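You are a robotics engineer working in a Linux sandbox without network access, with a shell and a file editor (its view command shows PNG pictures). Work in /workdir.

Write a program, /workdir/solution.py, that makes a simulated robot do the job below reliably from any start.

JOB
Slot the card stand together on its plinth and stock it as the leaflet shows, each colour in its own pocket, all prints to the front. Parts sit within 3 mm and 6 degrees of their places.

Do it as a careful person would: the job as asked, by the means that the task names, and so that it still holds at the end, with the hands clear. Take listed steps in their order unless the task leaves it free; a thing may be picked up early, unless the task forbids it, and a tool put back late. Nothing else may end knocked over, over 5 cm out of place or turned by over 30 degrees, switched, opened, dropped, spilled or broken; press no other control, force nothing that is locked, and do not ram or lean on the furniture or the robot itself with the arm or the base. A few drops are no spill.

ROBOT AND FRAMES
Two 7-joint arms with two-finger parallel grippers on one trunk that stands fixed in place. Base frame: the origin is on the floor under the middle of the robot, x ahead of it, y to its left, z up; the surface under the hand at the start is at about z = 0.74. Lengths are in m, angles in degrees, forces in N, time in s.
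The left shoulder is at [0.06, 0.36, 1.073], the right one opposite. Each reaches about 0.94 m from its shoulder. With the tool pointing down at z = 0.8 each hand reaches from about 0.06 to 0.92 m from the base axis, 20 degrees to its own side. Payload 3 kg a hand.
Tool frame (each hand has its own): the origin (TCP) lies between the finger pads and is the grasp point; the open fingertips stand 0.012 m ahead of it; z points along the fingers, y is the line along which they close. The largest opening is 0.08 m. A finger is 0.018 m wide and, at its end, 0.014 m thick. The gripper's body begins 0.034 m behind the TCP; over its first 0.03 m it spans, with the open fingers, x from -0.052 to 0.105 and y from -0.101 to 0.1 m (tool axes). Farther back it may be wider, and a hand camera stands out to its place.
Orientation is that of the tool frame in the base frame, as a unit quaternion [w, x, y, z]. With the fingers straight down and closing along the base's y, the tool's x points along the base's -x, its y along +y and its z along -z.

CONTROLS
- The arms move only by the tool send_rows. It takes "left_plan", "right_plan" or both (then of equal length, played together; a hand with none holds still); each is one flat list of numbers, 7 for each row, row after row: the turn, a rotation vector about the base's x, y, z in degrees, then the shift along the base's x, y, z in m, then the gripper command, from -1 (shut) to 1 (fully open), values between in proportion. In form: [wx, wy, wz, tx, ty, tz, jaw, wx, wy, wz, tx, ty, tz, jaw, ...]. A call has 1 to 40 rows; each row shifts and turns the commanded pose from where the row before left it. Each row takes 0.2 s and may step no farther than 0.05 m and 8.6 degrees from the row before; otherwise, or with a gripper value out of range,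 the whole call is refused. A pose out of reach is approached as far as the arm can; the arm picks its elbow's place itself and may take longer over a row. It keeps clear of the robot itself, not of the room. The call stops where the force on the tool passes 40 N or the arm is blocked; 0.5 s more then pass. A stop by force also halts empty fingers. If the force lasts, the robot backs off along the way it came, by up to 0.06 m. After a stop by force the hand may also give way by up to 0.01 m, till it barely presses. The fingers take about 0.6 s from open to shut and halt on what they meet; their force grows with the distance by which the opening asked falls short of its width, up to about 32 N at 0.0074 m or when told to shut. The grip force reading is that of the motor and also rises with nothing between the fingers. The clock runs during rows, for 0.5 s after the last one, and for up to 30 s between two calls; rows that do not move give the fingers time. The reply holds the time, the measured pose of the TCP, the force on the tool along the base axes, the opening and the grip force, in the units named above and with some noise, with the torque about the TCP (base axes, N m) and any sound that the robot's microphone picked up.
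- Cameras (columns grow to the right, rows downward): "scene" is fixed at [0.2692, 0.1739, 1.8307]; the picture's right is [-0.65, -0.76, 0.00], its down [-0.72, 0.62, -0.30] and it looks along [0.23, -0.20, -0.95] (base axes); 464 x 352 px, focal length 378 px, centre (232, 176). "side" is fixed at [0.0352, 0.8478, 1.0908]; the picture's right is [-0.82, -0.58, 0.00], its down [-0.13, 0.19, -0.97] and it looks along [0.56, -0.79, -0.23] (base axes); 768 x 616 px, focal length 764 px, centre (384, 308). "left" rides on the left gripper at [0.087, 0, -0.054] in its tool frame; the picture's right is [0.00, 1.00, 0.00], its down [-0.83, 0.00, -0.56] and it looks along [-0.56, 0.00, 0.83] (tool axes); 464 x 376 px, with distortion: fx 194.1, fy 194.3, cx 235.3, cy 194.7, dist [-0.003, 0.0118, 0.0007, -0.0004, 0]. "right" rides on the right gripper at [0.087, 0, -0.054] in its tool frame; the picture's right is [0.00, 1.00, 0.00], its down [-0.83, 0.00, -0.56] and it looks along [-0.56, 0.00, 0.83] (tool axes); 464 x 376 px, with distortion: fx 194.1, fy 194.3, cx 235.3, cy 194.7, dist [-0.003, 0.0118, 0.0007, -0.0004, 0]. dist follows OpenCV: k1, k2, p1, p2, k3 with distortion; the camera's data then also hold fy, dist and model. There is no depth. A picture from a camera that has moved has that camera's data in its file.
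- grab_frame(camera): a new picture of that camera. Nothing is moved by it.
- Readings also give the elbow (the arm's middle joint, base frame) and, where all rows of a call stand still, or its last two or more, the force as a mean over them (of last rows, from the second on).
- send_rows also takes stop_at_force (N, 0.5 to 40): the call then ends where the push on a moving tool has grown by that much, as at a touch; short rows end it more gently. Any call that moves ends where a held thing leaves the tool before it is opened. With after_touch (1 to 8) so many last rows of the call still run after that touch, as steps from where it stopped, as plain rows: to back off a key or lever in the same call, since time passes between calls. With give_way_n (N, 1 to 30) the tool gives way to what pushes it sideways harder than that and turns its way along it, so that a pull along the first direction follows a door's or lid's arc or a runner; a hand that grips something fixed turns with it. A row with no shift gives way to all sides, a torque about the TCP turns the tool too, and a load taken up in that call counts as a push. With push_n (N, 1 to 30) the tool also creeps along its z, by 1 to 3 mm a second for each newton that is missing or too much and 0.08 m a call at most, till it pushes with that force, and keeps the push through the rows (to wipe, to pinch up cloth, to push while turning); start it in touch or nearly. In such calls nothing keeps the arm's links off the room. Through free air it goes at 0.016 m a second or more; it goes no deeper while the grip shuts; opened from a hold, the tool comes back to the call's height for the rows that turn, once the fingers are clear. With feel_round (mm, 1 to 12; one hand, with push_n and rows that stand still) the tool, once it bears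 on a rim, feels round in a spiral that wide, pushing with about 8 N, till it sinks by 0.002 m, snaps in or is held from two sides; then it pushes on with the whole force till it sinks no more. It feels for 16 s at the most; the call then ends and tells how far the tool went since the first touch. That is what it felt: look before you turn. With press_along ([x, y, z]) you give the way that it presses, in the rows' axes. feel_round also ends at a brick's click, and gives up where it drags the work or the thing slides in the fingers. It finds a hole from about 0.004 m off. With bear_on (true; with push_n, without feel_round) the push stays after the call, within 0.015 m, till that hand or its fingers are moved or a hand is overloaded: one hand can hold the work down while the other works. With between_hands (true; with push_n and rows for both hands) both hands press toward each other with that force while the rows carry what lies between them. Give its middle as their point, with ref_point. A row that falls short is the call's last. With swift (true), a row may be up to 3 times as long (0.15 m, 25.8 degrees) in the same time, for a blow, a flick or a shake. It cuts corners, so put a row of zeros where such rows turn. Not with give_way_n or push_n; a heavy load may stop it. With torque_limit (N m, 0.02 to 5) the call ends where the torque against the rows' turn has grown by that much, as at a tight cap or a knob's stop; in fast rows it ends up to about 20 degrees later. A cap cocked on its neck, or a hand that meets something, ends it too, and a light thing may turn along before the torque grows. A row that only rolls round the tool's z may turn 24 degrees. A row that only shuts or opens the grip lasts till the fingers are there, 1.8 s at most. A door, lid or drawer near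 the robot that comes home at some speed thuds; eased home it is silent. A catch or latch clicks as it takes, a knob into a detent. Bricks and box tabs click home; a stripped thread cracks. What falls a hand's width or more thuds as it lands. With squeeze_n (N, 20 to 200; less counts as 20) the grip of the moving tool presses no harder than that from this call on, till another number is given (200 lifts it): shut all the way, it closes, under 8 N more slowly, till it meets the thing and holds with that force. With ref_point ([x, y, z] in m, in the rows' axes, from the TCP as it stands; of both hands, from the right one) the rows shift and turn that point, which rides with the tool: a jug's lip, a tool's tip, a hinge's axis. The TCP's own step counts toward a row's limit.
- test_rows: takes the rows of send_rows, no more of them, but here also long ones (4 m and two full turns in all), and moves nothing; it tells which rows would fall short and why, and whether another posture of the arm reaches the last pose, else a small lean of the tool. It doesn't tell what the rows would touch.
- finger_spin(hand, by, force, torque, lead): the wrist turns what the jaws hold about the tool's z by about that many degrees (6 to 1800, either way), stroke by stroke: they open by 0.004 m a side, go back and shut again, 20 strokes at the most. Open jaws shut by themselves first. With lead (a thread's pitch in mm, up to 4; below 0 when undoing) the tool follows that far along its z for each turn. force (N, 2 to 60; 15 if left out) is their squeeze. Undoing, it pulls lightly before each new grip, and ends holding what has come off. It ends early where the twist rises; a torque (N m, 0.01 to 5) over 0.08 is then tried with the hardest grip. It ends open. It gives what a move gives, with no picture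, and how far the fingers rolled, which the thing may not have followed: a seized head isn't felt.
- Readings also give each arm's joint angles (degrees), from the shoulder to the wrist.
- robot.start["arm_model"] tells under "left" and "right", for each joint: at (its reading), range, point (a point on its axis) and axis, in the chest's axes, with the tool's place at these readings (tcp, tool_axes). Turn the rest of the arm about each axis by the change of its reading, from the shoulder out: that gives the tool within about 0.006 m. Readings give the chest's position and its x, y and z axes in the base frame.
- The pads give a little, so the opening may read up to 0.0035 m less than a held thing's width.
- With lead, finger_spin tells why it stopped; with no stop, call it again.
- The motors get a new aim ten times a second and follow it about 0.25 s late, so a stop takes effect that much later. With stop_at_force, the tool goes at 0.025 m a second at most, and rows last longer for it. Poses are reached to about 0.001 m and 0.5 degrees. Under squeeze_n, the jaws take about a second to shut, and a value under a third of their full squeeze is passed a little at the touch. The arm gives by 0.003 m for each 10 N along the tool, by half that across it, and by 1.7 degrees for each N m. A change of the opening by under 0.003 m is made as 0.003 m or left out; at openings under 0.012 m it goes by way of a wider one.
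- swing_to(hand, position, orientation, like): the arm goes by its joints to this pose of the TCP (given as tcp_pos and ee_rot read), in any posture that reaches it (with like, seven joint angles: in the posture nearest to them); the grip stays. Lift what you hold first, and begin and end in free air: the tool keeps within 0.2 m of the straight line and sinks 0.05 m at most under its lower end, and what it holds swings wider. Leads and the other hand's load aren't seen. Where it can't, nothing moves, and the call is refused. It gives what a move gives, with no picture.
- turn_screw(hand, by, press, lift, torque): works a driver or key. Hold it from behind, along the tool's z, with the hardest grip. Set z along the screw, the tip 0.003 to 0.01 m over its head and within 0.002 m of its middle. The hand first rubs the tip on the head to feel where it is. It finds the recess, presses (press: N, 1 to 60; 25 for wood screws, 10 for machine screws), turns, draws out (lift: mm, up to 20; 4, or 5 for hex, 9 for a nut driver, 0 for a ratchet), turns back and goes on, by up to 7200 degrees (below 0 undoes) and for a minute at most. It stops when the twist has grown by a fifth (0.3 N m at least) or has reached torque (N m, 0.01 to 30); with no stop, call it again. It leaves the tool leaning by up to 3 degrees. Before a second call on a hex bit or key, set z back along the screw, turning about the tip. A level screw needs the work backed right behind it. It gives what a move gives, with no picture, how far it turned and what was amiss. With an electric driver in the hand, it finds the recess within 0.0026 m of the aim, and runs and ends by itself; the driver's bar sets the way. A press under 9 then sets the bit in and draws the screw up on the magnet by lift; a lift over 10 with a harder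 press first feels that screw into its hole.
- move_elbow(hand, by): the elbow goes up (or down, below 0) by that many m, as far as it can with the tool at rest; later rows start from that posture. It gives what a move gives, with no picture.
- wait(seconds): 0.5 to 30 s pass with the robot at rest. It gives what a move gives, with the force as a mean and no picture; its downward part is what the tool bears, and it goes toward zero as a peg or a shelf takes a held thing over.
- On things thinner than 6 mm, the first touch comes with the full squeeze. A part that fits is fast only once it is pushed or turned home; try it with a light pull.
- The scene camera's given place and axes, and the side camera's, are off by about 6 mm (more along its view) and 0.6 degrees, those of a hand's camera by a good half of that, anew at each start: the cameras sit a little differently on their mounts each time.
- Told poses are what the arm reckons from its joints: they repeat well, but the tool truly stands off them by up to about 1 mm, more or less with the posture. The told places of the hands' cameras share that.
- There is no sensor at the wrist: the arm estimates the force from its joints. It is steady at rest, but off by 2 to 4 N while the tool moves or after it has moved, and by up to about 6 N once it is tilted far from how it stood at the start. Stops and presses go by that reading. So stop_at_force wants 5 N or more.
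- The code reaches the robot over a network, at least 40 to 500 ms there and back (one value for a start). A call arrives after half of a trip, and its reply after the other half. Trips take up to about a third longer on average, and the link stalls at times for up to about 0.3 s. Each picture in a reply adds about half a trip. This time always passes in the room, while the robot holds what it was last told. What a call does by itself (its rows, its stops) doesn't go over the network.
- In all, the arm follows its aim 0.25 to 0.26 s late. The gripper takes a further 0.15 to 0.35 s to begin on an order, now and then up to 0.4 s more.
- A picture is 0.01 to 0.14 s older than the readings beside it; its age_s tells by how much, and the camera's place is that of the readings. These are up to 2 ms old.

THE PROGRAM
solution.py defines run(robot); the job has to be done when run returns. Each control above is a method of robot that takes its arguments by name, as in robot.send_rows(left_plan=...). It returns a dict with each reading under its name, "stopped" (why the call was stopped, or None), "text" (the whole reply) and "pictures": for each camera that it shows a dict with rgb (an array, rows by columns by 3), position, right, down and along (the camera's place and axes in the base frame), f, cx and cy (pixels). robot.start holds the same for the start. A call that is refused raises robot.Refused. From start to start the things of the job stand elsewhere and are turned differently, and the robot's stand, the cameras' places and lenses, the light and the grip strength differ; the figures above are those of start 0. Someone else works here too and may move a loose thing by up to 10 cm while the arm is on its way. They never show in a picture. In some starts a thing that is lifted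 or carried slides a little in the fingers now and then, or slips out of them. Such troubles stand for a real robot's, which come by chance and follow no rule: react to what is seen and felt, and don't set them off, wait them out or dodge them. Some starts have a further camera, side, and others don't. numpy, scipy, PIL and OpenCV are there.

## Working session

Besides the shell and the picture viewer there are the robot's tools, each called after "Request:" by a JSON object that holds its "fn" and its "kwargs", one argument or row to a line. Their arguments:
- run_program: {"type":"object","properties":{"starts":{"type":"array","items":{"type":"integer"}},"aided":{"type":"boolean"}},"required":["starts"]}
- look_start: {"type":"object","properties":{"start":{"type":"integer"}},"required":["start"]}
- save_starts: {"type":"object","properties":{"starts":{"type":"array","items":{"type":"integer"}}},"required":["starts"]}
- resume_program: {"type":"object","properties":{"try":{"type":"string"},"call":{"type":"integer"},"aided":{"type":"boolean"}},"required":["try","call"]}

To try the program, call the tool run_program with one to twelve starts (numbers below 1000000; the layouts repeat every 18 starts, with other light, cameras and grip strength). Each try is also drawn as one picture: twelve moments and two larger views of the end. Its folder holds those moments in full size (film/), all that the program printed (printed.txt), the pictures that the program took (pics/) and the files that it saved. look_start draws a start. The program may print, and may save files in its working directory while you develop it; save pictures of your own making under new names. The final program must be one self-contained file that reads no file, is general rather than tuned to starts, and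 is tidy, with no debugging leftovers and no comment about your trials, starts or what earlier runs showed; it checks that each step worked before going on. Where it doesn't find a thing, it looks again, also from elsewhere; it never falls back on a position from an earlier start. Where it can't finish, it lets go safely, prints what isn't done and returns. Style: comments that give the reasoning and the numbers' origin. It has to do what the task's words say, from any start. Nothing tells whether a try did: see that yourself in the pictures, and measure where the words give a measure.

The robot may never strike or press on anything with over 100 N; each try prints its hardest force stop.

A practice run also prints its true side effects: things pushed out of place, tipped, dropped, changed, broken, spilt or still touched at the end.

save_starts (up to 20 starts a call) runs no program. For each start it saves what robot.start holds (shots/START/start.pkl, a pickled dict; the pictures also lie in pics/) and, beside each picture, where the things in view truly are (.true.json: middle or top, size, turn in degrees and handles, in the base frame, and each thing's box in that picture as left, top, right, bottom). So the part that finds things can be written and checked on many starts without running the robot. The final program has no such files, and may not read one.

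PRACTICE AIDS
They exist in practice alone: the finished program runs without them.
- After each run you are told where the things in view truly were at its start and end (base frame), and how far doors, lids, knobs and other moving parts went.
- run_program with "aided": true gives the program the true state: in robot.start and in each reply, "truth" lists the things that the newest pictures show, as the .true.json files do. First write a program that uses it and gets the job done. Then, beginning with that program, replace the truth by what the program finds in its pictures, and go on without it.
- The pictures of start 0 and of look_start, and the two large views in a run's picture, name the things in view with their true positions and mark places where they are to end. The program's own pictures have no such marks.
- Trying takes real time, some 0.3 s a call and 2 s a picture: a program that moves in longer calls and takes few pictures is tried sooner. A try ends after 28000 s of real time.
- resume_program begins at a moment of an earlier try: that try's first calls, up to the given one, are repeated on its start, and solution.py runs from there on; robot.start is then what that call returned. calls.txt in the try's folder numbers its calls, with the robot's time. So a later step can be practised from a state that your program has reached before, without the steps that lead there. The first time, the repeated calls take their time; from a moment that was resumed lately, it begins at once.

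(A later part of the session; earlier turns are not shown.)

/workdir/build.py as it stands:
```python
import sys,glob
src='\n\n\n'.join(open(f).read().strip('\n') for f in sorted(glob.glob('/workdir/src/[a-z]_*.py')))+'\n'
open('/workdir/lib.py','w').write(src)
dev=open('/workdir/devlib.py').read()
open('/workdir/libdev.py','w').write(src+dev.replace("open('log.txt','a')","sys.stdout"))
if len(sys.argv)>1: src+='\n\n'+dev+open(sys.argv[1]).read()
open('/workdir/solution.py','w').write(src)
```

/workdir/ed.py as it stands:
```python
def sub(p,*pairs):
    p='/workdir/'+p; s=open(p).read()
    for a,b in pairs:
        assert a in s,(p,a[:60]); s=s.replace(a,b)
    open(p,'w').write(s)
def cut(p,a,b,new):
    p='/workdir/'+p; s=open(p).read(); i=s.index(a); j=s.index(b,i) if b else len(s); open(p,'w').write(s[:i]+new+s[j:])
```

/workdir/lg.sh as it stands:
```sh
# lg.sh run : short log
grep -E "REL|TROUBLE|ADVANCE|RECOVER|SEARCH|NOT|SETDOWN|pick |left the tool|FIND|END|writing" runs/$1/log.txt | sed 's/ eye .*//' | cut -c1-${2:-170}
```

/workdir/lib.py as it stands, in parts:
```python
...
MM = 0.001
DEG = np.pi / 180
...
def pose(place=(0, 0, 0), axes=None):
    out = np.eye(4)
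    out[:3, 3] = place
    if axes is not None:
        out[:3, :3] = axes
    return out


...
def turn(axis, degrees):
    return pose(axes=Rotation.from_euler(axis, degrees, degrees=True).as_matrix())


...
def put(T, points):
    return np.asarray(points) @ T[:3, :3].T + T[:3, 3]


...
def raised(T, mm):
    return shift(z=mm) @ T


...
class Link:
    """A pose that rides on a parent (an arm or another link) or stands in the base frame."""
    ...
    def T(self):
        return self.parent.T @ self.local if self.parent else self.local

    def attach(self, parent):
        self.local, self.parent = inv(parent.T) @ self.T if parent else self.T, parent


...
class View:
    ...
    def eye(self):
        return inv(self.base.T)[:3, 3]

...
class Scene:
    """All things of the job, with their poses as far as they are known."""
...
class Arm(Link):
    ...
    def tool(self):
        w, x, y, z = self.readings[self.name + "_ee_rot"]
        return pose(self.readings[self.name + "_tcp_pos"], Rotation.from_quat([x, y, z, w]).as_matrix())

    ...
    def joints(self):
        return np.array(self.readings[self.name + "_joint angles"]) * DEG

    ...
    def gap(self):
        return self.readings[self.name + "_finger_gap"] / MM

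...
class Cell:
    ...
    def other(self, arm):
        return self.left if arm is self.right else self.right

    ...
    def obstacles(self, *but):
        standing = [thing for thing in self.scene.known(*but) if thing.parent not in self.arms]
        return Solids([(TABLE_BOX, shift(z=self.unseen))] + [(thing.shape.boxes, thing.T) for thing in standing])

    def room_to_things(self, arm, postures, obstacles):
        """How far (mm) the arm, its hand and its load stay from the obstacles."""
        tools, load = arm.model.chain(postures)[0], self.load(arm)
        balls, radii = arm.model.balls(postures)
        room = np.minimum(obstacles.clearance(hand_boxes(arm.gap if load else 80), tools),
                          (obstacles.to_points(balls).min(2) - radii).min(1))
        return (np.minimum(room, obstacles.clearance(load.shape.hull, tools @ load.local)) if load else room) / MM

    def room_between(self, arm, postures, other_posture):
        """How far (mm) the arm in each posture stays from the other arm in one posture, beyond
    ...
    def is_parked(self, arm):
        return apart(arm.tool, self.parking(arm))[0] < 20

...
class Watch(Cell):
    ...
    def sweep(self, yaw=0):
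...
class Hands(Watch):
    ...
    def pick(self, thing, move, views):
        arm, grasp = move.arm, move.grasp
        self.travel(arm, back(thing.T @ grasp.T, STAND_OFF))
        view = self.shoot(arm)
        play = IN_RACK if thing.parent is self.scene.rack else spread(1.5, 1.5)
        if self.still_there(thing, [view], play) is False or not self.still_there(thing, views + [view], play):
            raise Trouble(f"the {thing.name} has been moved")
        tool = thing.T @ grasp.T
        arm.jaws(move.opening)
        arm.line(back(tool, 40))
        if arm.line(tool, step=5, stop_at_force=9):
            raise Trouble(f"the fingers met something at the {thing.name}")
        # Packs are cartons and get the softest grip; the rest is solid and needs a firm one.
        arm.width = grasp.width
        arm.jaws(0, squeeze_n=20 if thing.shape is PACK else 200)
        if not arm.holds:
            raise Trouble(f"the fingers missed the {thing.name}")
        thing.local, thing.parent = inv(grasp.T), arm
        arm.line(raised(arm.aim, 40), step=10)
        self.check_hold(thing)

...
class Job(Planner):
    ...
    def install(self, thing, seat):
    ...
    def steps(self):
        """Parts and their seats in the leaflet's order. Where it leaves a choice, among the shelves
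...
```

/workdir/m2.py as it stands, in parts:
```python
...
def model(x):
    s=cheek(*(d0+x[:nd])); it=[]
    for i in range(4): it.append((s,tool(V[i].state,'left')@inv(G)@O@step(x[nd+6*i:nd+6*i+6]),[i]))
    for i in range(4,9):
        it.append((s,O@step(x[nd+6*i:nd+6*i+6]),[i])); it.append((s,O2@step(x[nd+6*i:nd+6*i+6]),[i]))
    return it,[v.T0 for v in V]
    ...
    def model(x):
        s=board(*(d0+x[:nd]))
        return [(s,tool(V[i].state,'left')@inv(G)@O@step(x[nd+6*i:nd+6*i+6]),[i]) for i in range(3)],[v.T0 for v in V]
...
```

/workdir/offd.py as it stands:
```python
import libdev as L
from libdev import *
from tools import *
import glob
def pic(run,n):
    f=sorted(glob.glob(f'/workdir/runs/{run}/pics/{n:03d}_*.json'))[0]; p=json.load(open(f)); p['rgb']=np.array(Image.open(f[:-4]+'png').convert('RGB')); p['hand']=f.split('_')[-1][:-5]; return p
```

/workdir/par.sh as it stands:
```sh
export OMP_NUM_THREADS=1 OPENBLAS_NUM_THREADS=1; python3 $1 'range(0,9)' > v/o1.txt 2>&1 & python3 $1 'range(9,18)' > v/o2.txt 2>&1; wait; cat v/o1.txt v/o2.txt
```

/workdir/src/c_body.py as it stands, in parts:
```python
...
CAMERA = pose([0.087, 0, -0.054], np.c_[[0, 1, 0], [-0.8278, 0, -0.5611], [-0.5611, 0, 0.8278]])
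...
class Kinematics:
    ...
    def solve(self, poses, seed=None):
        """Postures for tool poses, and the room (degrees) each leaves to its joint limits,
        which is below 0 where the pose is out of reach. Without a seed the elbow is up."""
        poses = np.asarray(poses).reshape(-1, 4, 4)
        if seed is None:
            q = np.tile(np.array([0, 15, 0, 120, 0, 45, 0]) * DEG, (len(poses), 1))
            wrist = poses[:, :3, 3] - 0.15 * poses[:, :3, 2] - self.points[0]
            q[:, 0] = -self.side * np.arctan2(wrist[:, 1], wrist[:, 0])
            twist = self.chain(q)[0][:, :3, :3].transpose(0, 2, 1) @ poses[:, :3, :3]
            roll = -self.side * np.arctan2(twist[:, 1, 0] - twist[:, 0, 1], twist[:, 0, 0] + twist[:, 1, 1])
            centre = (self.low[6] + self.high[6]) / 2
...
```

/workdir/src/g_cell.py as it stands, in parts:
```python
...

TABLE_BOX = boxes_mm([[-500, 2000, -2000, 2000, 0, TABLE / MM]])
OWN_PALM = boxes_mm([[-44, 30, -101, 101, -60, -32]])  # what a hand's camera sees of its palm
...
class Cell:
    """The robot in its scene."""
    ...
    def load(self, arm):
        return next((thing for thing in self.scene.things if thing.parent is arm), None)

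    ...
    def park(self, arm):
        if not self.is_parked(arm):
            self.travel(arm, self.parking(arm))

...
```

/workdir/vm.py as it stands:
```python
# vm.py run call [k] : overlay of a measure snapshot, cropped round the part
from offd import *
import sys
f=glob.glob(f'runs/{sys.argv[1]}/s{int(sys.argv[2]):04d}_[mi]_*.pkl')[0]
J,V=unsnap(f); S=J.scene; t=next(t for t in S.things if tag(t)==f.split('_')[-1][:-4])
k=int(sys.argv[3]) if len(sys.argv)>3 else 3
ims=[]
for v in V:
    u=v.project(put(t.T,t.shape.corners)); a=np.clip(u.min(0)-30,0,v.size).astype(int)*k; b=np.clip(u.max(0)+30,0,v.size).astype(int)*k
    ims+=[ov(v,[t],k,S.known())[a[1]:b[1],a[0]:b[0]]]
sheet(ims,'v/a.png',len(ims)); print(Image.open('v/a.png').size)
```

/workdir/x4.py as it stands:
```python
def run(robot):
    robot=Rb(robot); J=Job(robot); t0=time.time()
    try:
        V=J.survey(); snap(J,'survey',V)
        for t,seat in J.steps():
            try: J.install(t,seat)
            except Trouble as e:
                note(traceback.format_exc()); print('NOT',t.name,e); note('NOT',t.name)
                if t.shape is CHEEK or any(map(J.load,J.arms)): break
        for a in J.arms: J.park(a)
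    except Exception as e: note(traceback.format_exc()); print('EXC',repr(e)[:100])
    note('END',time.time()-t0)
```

```bash
cd /workdir; sed -i 's/boxes_mm(\[\[-500, 2000, -2000, 2000, 0, TABLE \/ MM\]\])/boxes_mm([[200, 2000, -2000, 2000, 0, TABLE \/ MM]])/' src/g_cell.py; grep -n "^TABLE_BOX" src/g_cell.py; python build.py x4.py; cat > smoke.py <<'E'
# kinematic dry run: ideal robot, ideal sight; exercises travel, planner and the job's control flow
from offd import *
import sys,time
OUT=[]; L.note=lambda *a:OUT.append(' '.join(map(str,a))); L.snap=lambda *a:None
class Dry:
    class Refused(Exception): pass
    def __init__(s,n): s.start=load(n); s.n=0
    def st(s,a,T,q):
        x,y,z,w=Rotation.from_matrix(T[:3,:3]).as_quat(); h=a.name; s.n+=1
        return {h+'_tcp_pos':T[:3,3],h+'_ee_rot':[w,x,y,z],h+'_joint angles':q/DEG,h+'_finger_gap':max(a.opening,a.width*(a.opening==0))*MM,'stopped':None}
    def send_rows(s,left_plan=None,right_plan=None,**k):
        a=s.J.left if left_plan else s.J.right; T=a.aim
        if k.get('stop_at_force') and s.J.load(a) and k['stop_at_force']==6 and len(left_plan or right_plan)>7 and abs((left_plan or right_plan)[5])<.0031: T=raised(T,5 if abs((left_plan or right_plan)[5])<.0021 else 8)
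        q,re=a.model.solve(T,a.joints); r=s.st(a,T,q[0]); a.aim=T
        if re[0]<0: r['out of reach']=1; OUT.append('OUT OF REACH')
        return r
    def swing_to(s,hand,position,orientation,like):
        a=getattr(s.J,hand); w,x,y,z=orientation
        return s.st(a,pose(position,Rotation.from_quat([x,y,z,w]).as_matrix()),np.array(like)*DEG)
class V0:
    def __init__(s,arm): s.eye=put(arm.tool,CAMERA[:3,3]); s.stand=Link(np.eye(4))
L.fit=lambda views,shown,free,scene,reaches=0:{t:(1,100) for t in shown}
Cell.shoot=lambda s,arm:V0(arm); Scene.read_print=lambda *a:True
for n in eval(sys.argv[1]) if len(sys.argv)>1 else [0]:
    R=Dry(n); J=R.J=Job(R); S=J.scene; t0=time.time(); OUT.clear(); P=pickle.load(open(f'/workdir/data/s{n}.pkl','rb'))
    try:
        J.sweep()
        for t in S.things: t.local=P.get(t.name)
        for t in S.racked: t.attach(S.rack)
        for p in S.packs:
            if p.T[2,2]<-.9: p.local=p.local@turn('y',180)
        J.unseen=0; J.stock=[S.packs[i] for i in (0,2,4,1,3,5)]
        for t,seat in J.steps(): J.install(t,seat)
        for a in J.arms: J.park(a)
        res='ok'
    except Trouble as e: res='FAIL '+str(e)
    print(n,res,R.n,'calls',[o.split()[1] for o in OUT if 'SETDOWN' in o],[o[8:60] for o in OUT if 'TROUBLE' in o or 'OUT OF' in o][:4],round(time.time()-t0),flush=True)
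    open(f'/workdir/v/smoke{n}.txt','w').write('\n'.join(OUT))
E
python smoke.py
```

```text
3:TABLE_BOX = boxes_mm([[200, 2000, -2000, 2000, 0, TABLE / MM]])
0 ok 367 calls [] [] 55
```

```bash
cd /workdir; timeout 570 bash par.sh smoke.py
```

```text
0 ok 367 calls [] [] 55
1 FAIL there is no free way for the right hand 80 calls [] ['in insert : there is no free way for the right hand', 'in insert : there is no free way for the right hand', 'in insert : there is no free way for the right hand', 'in insert : there is no free way for the right hand'] 13
2 FAIL there is no way to grasp the red pack 289 calls [] ['in next_move : there is no way to grasp the red pack', 'in next_move : there is no way to grasp the red pack', 'in next_move : there is no way to grasp the red pack', 'in next_move : there is no way to grasp the red pack'] 49
3 ok 430 calls ['yellow', 'yellow', 'yellow', 'yellow'] [] 100
4 FAIL the left camera cannot get a view 281 calls ['blue', 'pink'] ['in insert : the left camera cannot get a view', 'in insert : the left camera cannot get a view', 'in insert : the left camera cannot get a view', 'in insert : the left camera cannot get a view'] 91
5 FAIL there is no free way for the right hand 233 calls [] ['in pick : there is no free way for the right hand', 'in pick : there is no free way for the right hand', 'in pick : there is no free way for the right hand', 'in pick : there is no free way for the right hand'] 32
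6 ok 353 calls [] [] 53
7 ok 370 calls [] ['in inspect : the left camera cannot get a view'] 66
8 FAIL there is no free way for the right hand 58 calls [] ['in insert : there is no free way for the right hand', 'in insert : there is no free way for the right hand', 'in insert : there is no free way for the right hand', 'in insert : there is no free way for the right hand'] 8
9 FAIL there is no free way for the right hand 236 calls [] ['in pick : there is no free way for the right hand', 'in pick : there is no free way for the right hand', 'in pick : there is no free way for the right hand', 'in pick : there is no free way for the right hand'] 34
10 ok 367 calls ['red'] [] 64
11 ok 399 calls ['pink', 'blue'] ['in inspect : the left camera cannot get a view'] 82
12 ok 369 calls ['green'] [] 58
13 ok 408 calls ['pink', 'yellow', 'yellow'] ['in inspect : the left camera cannot get a view'] 99
14 ok 355 calls [] [] 51
15 ok 383 calls ['red'] [] 68
16 FAIL there is no free way for the left hand 187 calls [] ['in insert : there is no free way for the left hand', 'in insert : there is no free way for the left hand', 'in insert : there is no free way for the left hand', 'in insert : there is no free way for the left hand'] 29
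17 FAIL there is no free way for the right hand 231 calls [] ['in pick : there is no free way for the right hand', 'in pick : there is no free way for the right hand', 'in pick : there is no free way for the right hand', 'in pick : there is no free way for the right hand'] 33
```

```bash
cd /workdir; for n in 1 8 5 16; do echo "== $n"; grep -B4 -m1 TROUBLE v/smoke$n.txt | cut -c1-200; done; sed -n '/def _route/,/def _swing/p' src/g_cell.py
```

```text
== 1
ADVANCE board 2
  inspect board 2 right
  pick board 2 right cost 0.8 w 5 open 23 at [ 0.  0. 77.] dir [-0.  0. -1.] lean [-0. -0. -1.]
  heights (np.int64(61), np.int64(25))
TROUBLE in insert : there is no free way for the right hand
== 8
ADVANCE board 1
  inspect board 1 right
  pick board 1 right cost 2.0 w 5 open 15 at [ 0.  0. 59.] dir [-0.  0. -1.] lean [-0. -0. -1.]
  heights (np.int64(31), np.int64(25))
TROUBLE in insert : there is no free way for the right hand
== 5
   REL shelf 1 [-0.05 -0.04 -0.    0.    0.    0.  ] eye [149.31  65.42 241.8 ]
ADVANCE price sign
  inspect price sign right
  pick price sign right cost 2.2 w 70 open 80 at [ 0.  0. 34.] dir [ 0.    0.42 -0.91] lean [ 0.42 -0.07 -0.91]
TROUBLE in pick : there is no free way for the right hand
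== 16
ADVANCE shelf 2
  inspect shelf 2 left
  pick shelf 2 left cost 2.7 w 5 open 23 at [ 0.  0. 58.] dir [ 0.   -0.37 -0.93] lean [ 0.37  0.04 -0.93]
  heights (np.int64(71), np.int64(35))
TROUBLE in insert : there is no free way for the left hand
    def _route(self, arm, goal, posture):
        """Up, across by the joints, and down again, as low as is clear: two postures, or None."""
        lifts = np.array([0, 25, 55, 90, 130, 180, 240])
        obstacles, other_posture, ends = self.obstacles(), self.other(arm).joints, []
        for T, seed in ((arm.aim, arm.joints), (goal, posture)):
            postures, reach = arm.model.solve([raised(T, lift) for lift in lifts], seed)
            free = (reach > 0) & ((self.room_between(arm, postures, other_posture) > 0) | (lifts == 0))
            ends.append(postures[:np.argmin(np.r_[free, False])])
        for i, j in sorted(np.ndindex(len(ends[0]), len(ends[1])), key=lambda ij: sum(lifts[list(ij)])):
            shares = np.linspace(0, 1, int(abs(ends[0][i] - ends[1][j]).max() / (2 * DEG)) + 5)
            path = ends[0][i] + (ends[1][j] - ends[0][i]) * shares[:, None]
            # The joints lag unevenly at speed, so the way needs more room than its ends.
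            tcp = arm.model.chain(path)[0][:, :3, 3]
            away = np.linalg.norm(tcp[:, None] - tcp[[0, -1]], axis=2).min(1) / MM
            needed = np.minimum(8 + away / 4, 25)
            if ((self.room_to_things(arm, path, obstacles) > needed).all()
                    and (self.room_between(arm, path, other_posture) > needed - 20).all()):
                return raised(arm.aim, lifts[i]), path, raised(goal, lifts[j])
        return None

    def _swing(self, arm, path, goal):
```

```bash
cd /workdir; cat > t4.py <<'E'
import sys
src=open('smoke.py').read()
pre,post=src.split("for n in eval")
exec(pre)
class Stop(BaseException): pass
tr=Cell.travel
def travel(s,arm,goal):
    try: tr(s,arm,goal)
    except NoWay:
        if sys._getframe(1).f_code.co_name=='look_at': raise
        q,re=arm.model.solve(goal); o=s.other(arm)
        print(arm.name,'goal',goal[:3,3],'q',q[0]/DEG,re,'now',arm.aim[:3,3],arm.joints/DEG,'other',o.aim[:3,3],s.is_parked(o))
        for T,seed in ((arm.aim,arm.joints),(goal,q[0])):
            Q,r=arm.model.solve([raised(T,l) for l in (0,25,55,90,130,180,240)],seed); print('  reach',r,'things',s.room_to_things(arm,Q,s.obstacles()),'betw',s.room_between(arm,Q,o.joints))
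        raise Stop
Cell.travel=travel
for n in eval(sys.argv[1]):
    sys.argv[1]=f'[{n}]'
    try: exec("for n in eval"+post)
    except Stop: pass
E
python t4.py "[1,8,5]" & python t4.py "[16,9]" > v/o1.txt; wait; cat v/o1.txt
```

```text
right goal [ 0.52 -0.07  0.91] q [ 32.55  13.14  -0.   127.75  -0.04  39.02 -57.16] [46.25] now [0.47 0.24 0.87] [ 55.53  45.96  -0.    80.29  -0.    53.75 -27.92] other [0.26 0.   0.93] False
  reach [50.29 50.12 49.45 48.01 45.45 40.67 31.81] things [26. 40. 40. 40. 40. 40. 40.] betw [-11.31  -5.83   2.12  12.76  25.95  30.    30.  ]
  reach [46.25 46.88 48.01 49.83 52.58 57.01 63.81] things [22.   36.36 40.   40.   40.   40.   40.  ] betw [30. 30. 30. 30. 30. 30. 30.]
right goal [0.41 0.04 0.86] q [ 48.24  17.01   0.   130.92   0.03  32.1  -37.02] [43.08] now [0.37 0.37 0.85] [ 67.07  65.71  -0.    47.18   0.    67.1  -21.49] other [0.34 0.56 1.1 ] True
  reach [17.18 17.38 16.55 13.88  6.95 -1.   -1.  ] things [19. 26. 40. 40. 40. 40. 40.] betw [  0.74 -11.6  -18.83 -19.09 -20.68 -14.97  -6.84]
  reach [43.08 43.18 43.68 44.79 46.73 50.16 55.71] things [22.   36.41 40.   40.   40.   40.   40.  ] betw [30. 30. 30. 30. 30. 30. 30.]
right goal [0.29 0.37 0.83] q [ 83.65  56.64 -10.08  69.07 -20.23  55.62  99.91] [19.09] now [ 0.45 -0.36  1.1 ] [ -0.02 -29.17  -0.   143.37   0.    65.8   -0.01] other [0.34 0.56 1.1 ] True
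  reach [30.63 33.67 37.62 42.64 48.91 57.63 69.62] things [40. 40. 40. 40. 40. 40. 40.] betw [40. 40. 40. 40. 40. 40. 40.]
  reach [19.09 19.87 20.87 22.12 23.65 25.74 27.69] things [32.88 40.   40.   40.   40.   40.   40.  ] betw [ -33.79  -38.06  -37.45  -33.89  -21.61  -54.91 -102.2 ]
left goal [ 0.44 -0.02  0.93] q [ 47.06   7.88  -1.24 136.   -38.37  26.42 -98.2 ] [38.] now [ 0.42 -0.36  0.84] [ 68.09  62.15  -1.45  56.68 -23.31  57.01 -98.34] other [ 0.34 -0.56  1.1 ] True
  reach [26.68 27.36 27.47 26.63 24.27 18.56 -3.4 ] things [18.94 19.49 20.15 31.07 40.   40.   40.  ] betw [ 16.24   1.43 -10.49 -13.84 -15.41 -34.04 -46.67]
  reach [38.   38.09 38.68 39.98 42.23 46.11 52.28] things [ 6.63 21.   40.   40.   40.   40.   40.  ] betw [30. 30. 30. 30. 30. 30. 30.]
right goal [0.33 0.4  0.84] q [ 78.48  70.6   -1.9   44.07 -36.22  67.67 -78.49] [14.07] now [ 0.45 -0.36  1.1 ] [ -0.01 -29.18   0.   143.36  -0.    65.82  -0.  ] other [0.34 0.56 1.1 ] True
  reach [30.64 33.68 37.63 42.64 48.91 57.63 69.63] things [40. 40. 40. 40. 40. 40. 40.] betw [40. 40. 40. 40. 40. 40. 40.]
  reach [14.07 15.91 16.99 16.9  14.95  8.36 -1.  ] things [39.93 40.   40.   40.   40.   40.   40.  ] betw [ -30.97  -38.72  -43.61  -42.78  -33.65  -56.72 -101.76]
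```

```bash
cd /workdir && wc -l src/*.py devlib.py x4.py smoke.py t4.py
```

```text
    82 src/a_head.py
   124 src/b_parts.py
   135 src/c_body.py
   224 src/d_sight.py
   322 src/e_find.py
   100 src/f_arm.py
   222 src/g_cell.py
    97 src/h_plan.py
   137 src/i_watch.py
   348 src/j_job.py
   105 devlib.py
    12 x4.py
    38 smoke.py
    20 t4.py
  1966 total
```

```bash
cd /workdir && cat src/a_head.py src/b_parts.py src/c_body.py
```

```text
"""Slots the card stand together on its plinth and stocks it as its leaflet shows."""
import collections
import contextlib
import copy
import functools
import itertools

import cv2
import numpy as np
from scipy.spatial.transform import Rotation

MM = 0.001
DEG = np.pi / 180
TABLE = 0.74  # height of the table top, from the task
HANDS = ("left", "right")


# ---------------------------------------------------------------- poses (4 x 4 matrices)

def pose(place=(0, 0, 0), axes=None):
    out = np.eye(4)
    out[:3, 3] = place
    if axes is not None:
        out[:3, :3] = axes
    return out


def shift(x=0.0, y=0.0, z=0.0):
    """A shift, in mm."""
    return pose(np.array([x, y, z]) * MM)


def turn(axis, degrees):
    return pose(axes=Rotation.from_euler(axis, degrees, degrees=True).as_matrix())


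def inv(T):
    return np.linalg.inv(T)


def put(T, points):
    return np.asarray(points) @ T[:3, :3].T + T[:3, 3]


def from_twist(v):
    """The pose of a shift (m) and a rotation vector (rad); also for a stack of them."""
    v = np.asarray(v, float)
    out = np.zeros(v.shape[:-1] + (4, 4))
    out[..., :3, :3] = Rotation.from_rotvec(v[..., 3:].reshape(-1, 3)).as_matrix().reshape(v.shape[:-1] + (3, 3))
    out[..., :3, 3] = v[..., :3]
    out[..., 3, 3] = 1
    return out


def to_twist(T):
    return np.r_[T[:3, 3], Rotation.from_matrix(T[:3, :3]).as_rotvec()]


def apart(A, B):
    """Distance (mm) and angle (degrees) between two poses."""
    v = to_twist(inv(A) @ B)
    return np.linalg.norm(v[:3]) / MM, np.linalg.norm(v[3:]) / DEG


def between(A, B, share):
    return A @ from_twist(to_twist(inv(A) @ B) * share)


def heading(T):
    """Direction of the x axis, seen from above, in degrees."""
    return np.arctan2(T[1, 0], T[0, 0]) / DEG


def raised(T, mm):
    return shift(z=mm) @ T


def boxes_mm(rows):
    """Boxes as (n, axis, low/high) in m, from rows [x0, x1, y0, y1, z0, z1] in mm."""
    return np.array(rows, float).reshape(-1, 3, 2) * MM


# ---------------------------------------------------------------- the parts
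# Sizes are in mm, measured in close-ups of the hand cameras. In a part's own frame x points
# to the right, y to the rear and z up, as it is to stand in the finished stand.

class Shape:
    """A solid of boxes less cut-outs. `edges` holds, for each sharp edge, its two ends and
    the outward normals of the two faces that meet there."""

    def __init__(self, solid, cut=()):
        solid, cut = boxes_mm(solid), boxes_mm(cut)
        lines = [np.unique(np.round(np.r_[solid[:, a].ravel(), cut[:, a].ravel()], 8))
                 for a in range(3)]
        middles = np.stack(np.meshgrid(*[(g[1:] + g[:-1]) / 2 for g in lines], indexing="ij"), -1)

        def inside(boxes):
            m = middles[..., None, :]
            return ((m > boxes[:, :, 0]) & (m < boxes[:, :, 1])).all(-1).any(-1)

        full = inside(solid) & ~inside(cut)
        self.hull = solid
        self.boxes = self._merge(full, lines)
        self.edges = self._sharp_edges(full, lines)
        self.low, self.high = solid[:, :, 0].min(0), solid[:, :, 1].max(0)
        self.middle = (self.low + self.high) / 2
        self.corners = self.edges[:, :2].reshape(-1, 3)

    def skin(self, pitch):
        """Points about `pitch` mm apart all over the surface, and their normals times their areas."""
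        points, normals = [], []
        for box in self.boxes:
            size = box[:, 1] - box[:, 0]
            counts = np.ceil(size / (pitch * MM)).astype(int)
            for a, side in np.ndindex(3, 2):
                ticks = [box[i, 0] + (np.arange(n) + 0.5) * size[i] / n for i, n in enumerate(counts)]
                ticks[a] = box[a, side]
                face = np.stack(np.meshgrid(*ticks), -1).reshape(-1, 3)
                points.append(face)
                normals.append(np.tile(np.eye(3)[a] * (2 * side - 1) * size.prod() / size[a] / len(face),
                                       (len(face), 1)))
        points, normals = np.concatenate(points), np.concatenate(normals)
        bare = Solids([(self.boxes, np.eye(4))]).to_points(points + np.sign(normals) * 0.2 * MM).min(1) > 0
        return points[bare], normals[bare]

    @staticmethod
    def _merge(full, lines):
        boxes, left = [], full.copy()
        for first in np.argwhere(full):
            if left[tuple(first)]:
                end = first + 1
                for a in range(3):
                    while end[a] < full.shape[a]:
                        end[a] += 1
                        if not full[tuple(map(slice, first, end))].all():
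                            end[a] -= 1
                            break
                left[tuple(map(slice, first, end))] = False
                boxes.append([[lines[a][first[a]], lines[a][end[a]]] for a in range(3)])
        return np.array(boxes)

    @staticmethod
    def _sharp_edges(full, lines):
        # A grid line is an outer edge where just one of the four cells round it is solid.
        padded, edges = np.pad(full, 1), []
        for a in range(3):
            b, c = (a + 1) % 3, (a + 2) % 3
            cells = padded.transpose(a, b, c)
            for j, k in np.ndindex(len(lines[b]), len(lines[c])):
                last = None
                for i in range(len(lines[a]) - 1):
                    four = cells[i + 1, j:j + 2, k:k + 2]
                    normals = tuple(1 - 2 * np.argwhere(four)[0]) if four.sum() == 1 else None
                    if normals and normals == last:
                        edges[-1][1, a] = lines[a][i + 1]
                    elif normals:
                        edge = np.zeros((4, 3))
                        edge[:2, a] = lines[a][i:i + 2]
                        edge[:2, b], edge[:2, c] = lines[b][j], lines[c][k]
                        edge[2, b], edge[3, c] = normals
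                        edges.append(edge)
                    last = normals
        return np.array(edges)


CHEEK_X, CHEEK_Y = 70, 11  # middle of a long slot in the plinth
SIGN_Y = -74               # middle of the short slot
SLOT, SLOT_DEPTH = 2.9, 11  # half the width of every slot and notch; the parts are 5 mm thick
NOTCH_Y = (-54, -18, 18, 54)              # a cheek's notches, front to rear
NOTCH_FLOOR = (23.3, 23.3, 53.3, 83.3)
STEP_TOP = (37.3, 37.3, 67.3, 97.3, 109.3)  # front post, three steps, rear post
BOARD_HEIGHT = (58, 88, 88, 99.1)
BOARD_NOTCH = 10


def board_shape(height):
    shape = Shape([[-98, 98, -2.5, 2.5, 0, height]],
                  [[x - SLOT, x + SLOT, -2.5, 2.5, 0, BOARD_NOTCH] for x in (-CHEEK_X, CHEEK_X)])
    # The top corners are rounded over 6 mm, so no edge runs into them.
    ends = shape.edges[:, :2]
    corner = (abs(ends[..., 0]) > 97 * MM) & (ends[..., 2] > (height - 1) * MM)
    along = np.sign(ends[:, ::-1] - ends)
    ends += along * corner[..., None] * 6 * MM
    shape.edges = shape.edges[~(corner.all(1) & (along[:, 0, 1] != 0))]
    return shape


PLINTH = Shape([[-100, 100, -89, 89, -16, 0]],
               [[x - SLOT, x + SLOT, CHEEK_Y - 68.4, CHEEK_Y + 68.4, -SLOT_DEPTH, 0]
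                for x in (-CHEEK_X, CHEEK_X)]
               + [[-35.4, 35.4, SIGN_Y - SLOT, SIGN_Y + SLOT, -SLOT_DEPTH, 0]])
CHEEK = Shape([[-2.5, 2.5, a, b, 0, top]
               for a, b, top in zip((-68,) + NOTCH_Y, NOTCH_Y + (68,), STEP_TOP)],
              [[-2.5, 2.5, y - SLOT, y + SLOT, floor, 110] for y, floor in zip(NOTCH_Y, NOTCH_FLOOR)])
BOARDS = [board_shape(height) for height in BOARD_HEIGHT]
SIGN = Shape([[-35, 35, -2.5, 2.5, 0, 44]])
SHELF = Shape([[-90.5, 90.5, -14.7, 14.7, 0, 5], [-2.5, 2.5, -14.7, 14.7, 0, 60],
               [-90.5, -85.5, -14.7, 14.7, 0, 30], [85.5, 90.5, -14.7, 14.7, 0, 30]])
PACK = Shape([[-38, 38, -12, 12, -50, 50]])  # the print is on the face y = -12
RACK = Shape([[-118, 118, -158, 158, 0, 8]])  # holds the flat parts upright between low posts
TRAY = Shape([[-120, 120, -162.5, 162.5, 0, 8]])
# The leaflet's face is y = 0 and leans back by 30 degrees; the box takes in its prop as well.
LEAFLET = Shape([[-211, 211, 0, 90, 0, 300]])
MAP_CELLS = [(x, z) for z in (35, 49, 63) for x in (85, 118)]  # front left ... rear right


# ---------------------------------------------------------------- the robot's body

DOWN = turn("y", 180)  # fingers down, camera toward the robot
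# The hand camera in the tool frame, from the task.
CAMERA = pose([0.087, 0, -0.054], np.c_[[0, 1, 0], [-0.8278, 0, -0.5611], [-0.5611, 0, 0.8278]])
# The gripper in the tool frame: spans from the task, split into the palm with its chamfer,
# the flange, the camera and the camera's rod.
PALM = boxes_mm([[-44, 26, -101, 101, -46, -34], [-52, 32, -101, 101, -112, -42],
                 [-65, 65, -70, 70, -160, -112], [72, 106, -20, 20, -86, -41],
                 [30, 75, -9, 9, -112, -64]])


def finger_boxes(gap):
    """Both fingers at an opening in mm: 18 x 14 mm at the tip, 26 mm thick at the root."""
    g = gap / 2
    one = [[-9, 9, g, g + 14, -8, 12], [-10, 10, g, g + 21, -18, -8], [-11, 11, g + 1, g + 27, -40, -18]]
    return boxes_mm(one + [[a, b, -d, -c, e, f] for a, b, c, d, e, f in one])


class Solids:
    """Oriented boxes in the base frame: middles, axes (columns) and half sizes."""

    def __init__(self, bodies):
        self.middle = np.concatenate([put(T, B.mean(2)) for B, T in bodies])
        self.axes = np.concatenate([np.tile(T[:3, :3], (len(B), 1, 1)) for B, T in bodies])
        self.half = np.concatenate([(B[:, :, 1] - B[:, :, 0]) / 2 for B, _ in bodies])

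    @property
    def corners(self):
        signs = np.array(list(np.ndindex(2, 2, 2))) * 2 - 1
        return self.middle[:, None] + np.einsum("mij,mkj->mki", self.axes, signs * self.half[:, None])

    def to_points(self, points):
        """Distance from points (..., 3) to each box."""
        local = np.einsum("...mi,mij->...mj", points[..., None, :] - self.middle, self.axes)
        return np.linalg.norm(np.maximum(abs(local) - self.half, 0), axis=-1)

    def clearance(self, boxes, poses, far=0.04):
        """For each pose, how far `boxes` stay from these (separating axes; `far` at most)."""
        poses = np.asarray(poses).reshape(-1, 4, 4)
        middles = np.einsum("nij,bj->nbi", poses[:, :3, :3], boxes.mean(2)) + poses[:, None, :3, 3]
        half = (boxes[:, :, 1] - boxes[:, :, 0]) / 2
        n, b, m = np.nonzero(self.to_points(middles) - np.linalg.norm(half, axis=1)[:, None] < far)
        own, other = poses[n, :3, :3].transpose(0, 2, 1), self.axes[m].transpose(0, 2, 1)
        crossed = np.cross(own[:, :, None], other[:, None]).reshape(-1, 9, 3)
        length = np.linalg.norm(crossed, axis=2, keepdims=True)
        lines = np.concatenate([own, other, np.where(length > 1e-4, crossed / (length + 1e-12), own[:, :1])], 1)
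        gap = (abs(lines @ (middles[n, b] - self.middle[m])[..., None])
               - abs(lines @ poses[n, :3, :3]) @ half[b, :, None]
               - abs(lines @ self.axes[m]) @ self.half[m, :, None])
        out = np.full(len(poses), far)
        np.minimum.at(out, n, gap.max((1, 2)))
        return out

    def hide(self, points, eye):
        """Which of the points a box hides from the eye."""
        start = np.einsum("nmi,mij->nmj", points[:, None] - self.middle, self.axes)
        ray = np.einsum("mi,mij->mj", eye - self.middle, self.axes) - start
        ray[abs(ray) < 1e-9] = 1e-9
        a, b = (-self.half - start) / ray, (self.half - start) / ray
        enter, leave = np.minimum(a, b).max(2), np.maximum(a, b).min(2)
        return ((enter < leave) & (leave > 0) & (enter < 1)).any(1)


class Kinematics:
    """One arm after robot.start["arm_model"], for stacks of postures (joint angles in rad)."""

    # Balls that cover the links, as (from joint, to joint, share of the way, radius).
    BALLS = ([(1, 2, s, 0.075) for s in (0, 0.5, 0.75, 1)] + [(3, 3, 0, 0.085)]
             + [(3, 5, s, 0.08) for s in (0.25, 0.45, 0.65, 0.85)] + [(5, 5, 0, 0.08)])

    def __init__(self, model, chest):
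        self.at = np.array(model["at"]) * DEG
        self.low, self.high = np.array(model["range"]).T * DEG
        self.points = put(chest, model["point"])
        axes = np.array(model["axis"]) @ chest[:3, :3].T
        self.axes = axes / np.linalg.norm(axes, axis=1, keepdims=True)
        self.home = chest @ pose(model["tcp"], Rotation.from_matrix(np.array(model["tool_axes"]).T).as_matrix())
        self.cross = np.cross(np.eye(3)[None], self.axes[:, None])
        self.side = np.sign(self.points[0, 1])  # 1 for the left arm, -1 for the right

    def chain(self, q):
        """Tool poses, and each joint's point and axis."""
        q = np.atleast_2d(q) - self.at
        R, p = np.tile(np.eye(3), (len(q), 1, 1)), np.zeros((len(q), 3))
        points, axes = [], []
        for j, K in enumerate(self.cross):
            points.append(R @ self.points[j] + p)
            axes.append(R @ self.axes[j])
            angle = q[:, j, None, None]
            R = R @ (np.eye(3) + np.sin(angle) * K + (1 - np.cos(angle)) * (K @ K))
            p = points[-1] - R @ self.points[j]
        tool = np.tile(np.eye(4), (len(q), 1, 1))
        tool[:, :3, :3], tool[:, :3, 3] = R @ self.home[:3, :3], R @ self.home[:3, 3] + p
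        return tool, np.stack(points, 1), np.stack(axes, 1)

    def balls(self, q):
        """Middles (n, balls, 3) and radii of the links, from the upper arm to the flange."""
        tool, points, _ = self.chain(q)
        middles = [points[:, a] + (points[:, b] - points[:, a]) * s for a, b, s, _ in self.BALLS]
        middles += [tool[:, :3, 3] - tool[:, :3, 2] * back for back in (0.17, 0.225)]
        return np.stack(middles, 1), np.array([ball[3] for ball in self.BALLS] + [0.06, 0.065])

    def solve(self, poses, seed=None):
        """Postures for tool poses, and the room (degrees) each leaves to its joint limits,
        which is below 0 where the pose is out of reach. Without a seed the elbow is up."""
        poses = np.asarray(poses).reshape(-1, 4, 4)
        if seed is None:
            q = np.tile(np.array([0, 15, 0, 120, 0, 45, 0]) * DEG, (len(poses), 1))
            wrist = poses[:, :3, 3] - 0.15 * poses[:, :3, 2] - self.points[0]
            q[:, 0] = -self.side * np.arctan2(wrist[:, 1], wrist[:, 0])
            twist = self.chain(q)[0][:, :3, :3].transpose(0, 2, 1) @ poses[:, :3, :3]
            roll = -self.side * np.arctan2(twist[:, 1, 0] - twist[:, 0, 1], twist[:, 0, 0] + twist[:, 1, 1])
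            centre = (self.low[6] + self.high[6]) / 2
            q[:, 6] = (roll - centre + np.pi) % (2 * np.pi) + centre - np.pi
        else:
            q = np.broadcast_to(seed, (len(poses), 7)).copy()
        for step in range(24):
            tool, points, axes = self.chain(q)
            error = np.c_[poses[:, :3, 3] - tool[:, :3, 3], 0.3 * Rotation.from_matrix(
                poses[:, :3, :3] @ tool[:, :3, :3].transpose(0, 2, 1)).as_rotvec()]
            J = np.concatenate([np.cross(axes, tool[:, None, :3, 3] - points), 0.3 * axes], 2)
            back = J @ np.linalg.inv(J.transpose(0, 2, 1) @ J + 2e-4 * np.eye(6))
            # The spare freedom keeps the elbow up and the joints 25 degrees off their limits.
            wish = np.maximum(self.low + 25 * DEG - q, 0) + np.minimum(self.high - 25 * DEG - q, 0)
            wish[:, 2] -= 0.25 * q[:, 2]
            wish *= step < 18 and seed is None
            move = (back @ (error - np.einsum("nj,njk->nk", wish, J))[..., None])[..., 0] + wish
            move *= np.minimum(1, 0.4 / (abs(move).max(1, keepdims=True) + 1e-9))
            q = np.clip(q + move, self.low, self.high)
        room = np.minimum(q - self.low, self.high - q)
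        room[:, 3] = np.minimum(room[:, 3], q[:, 3] - 30 * DEG)  # at 27 degrees the arm is stretched
        return q, np.where(np.linalg.norm(error, axis=1) < MM, room.min(1) / DEG, -1)
```

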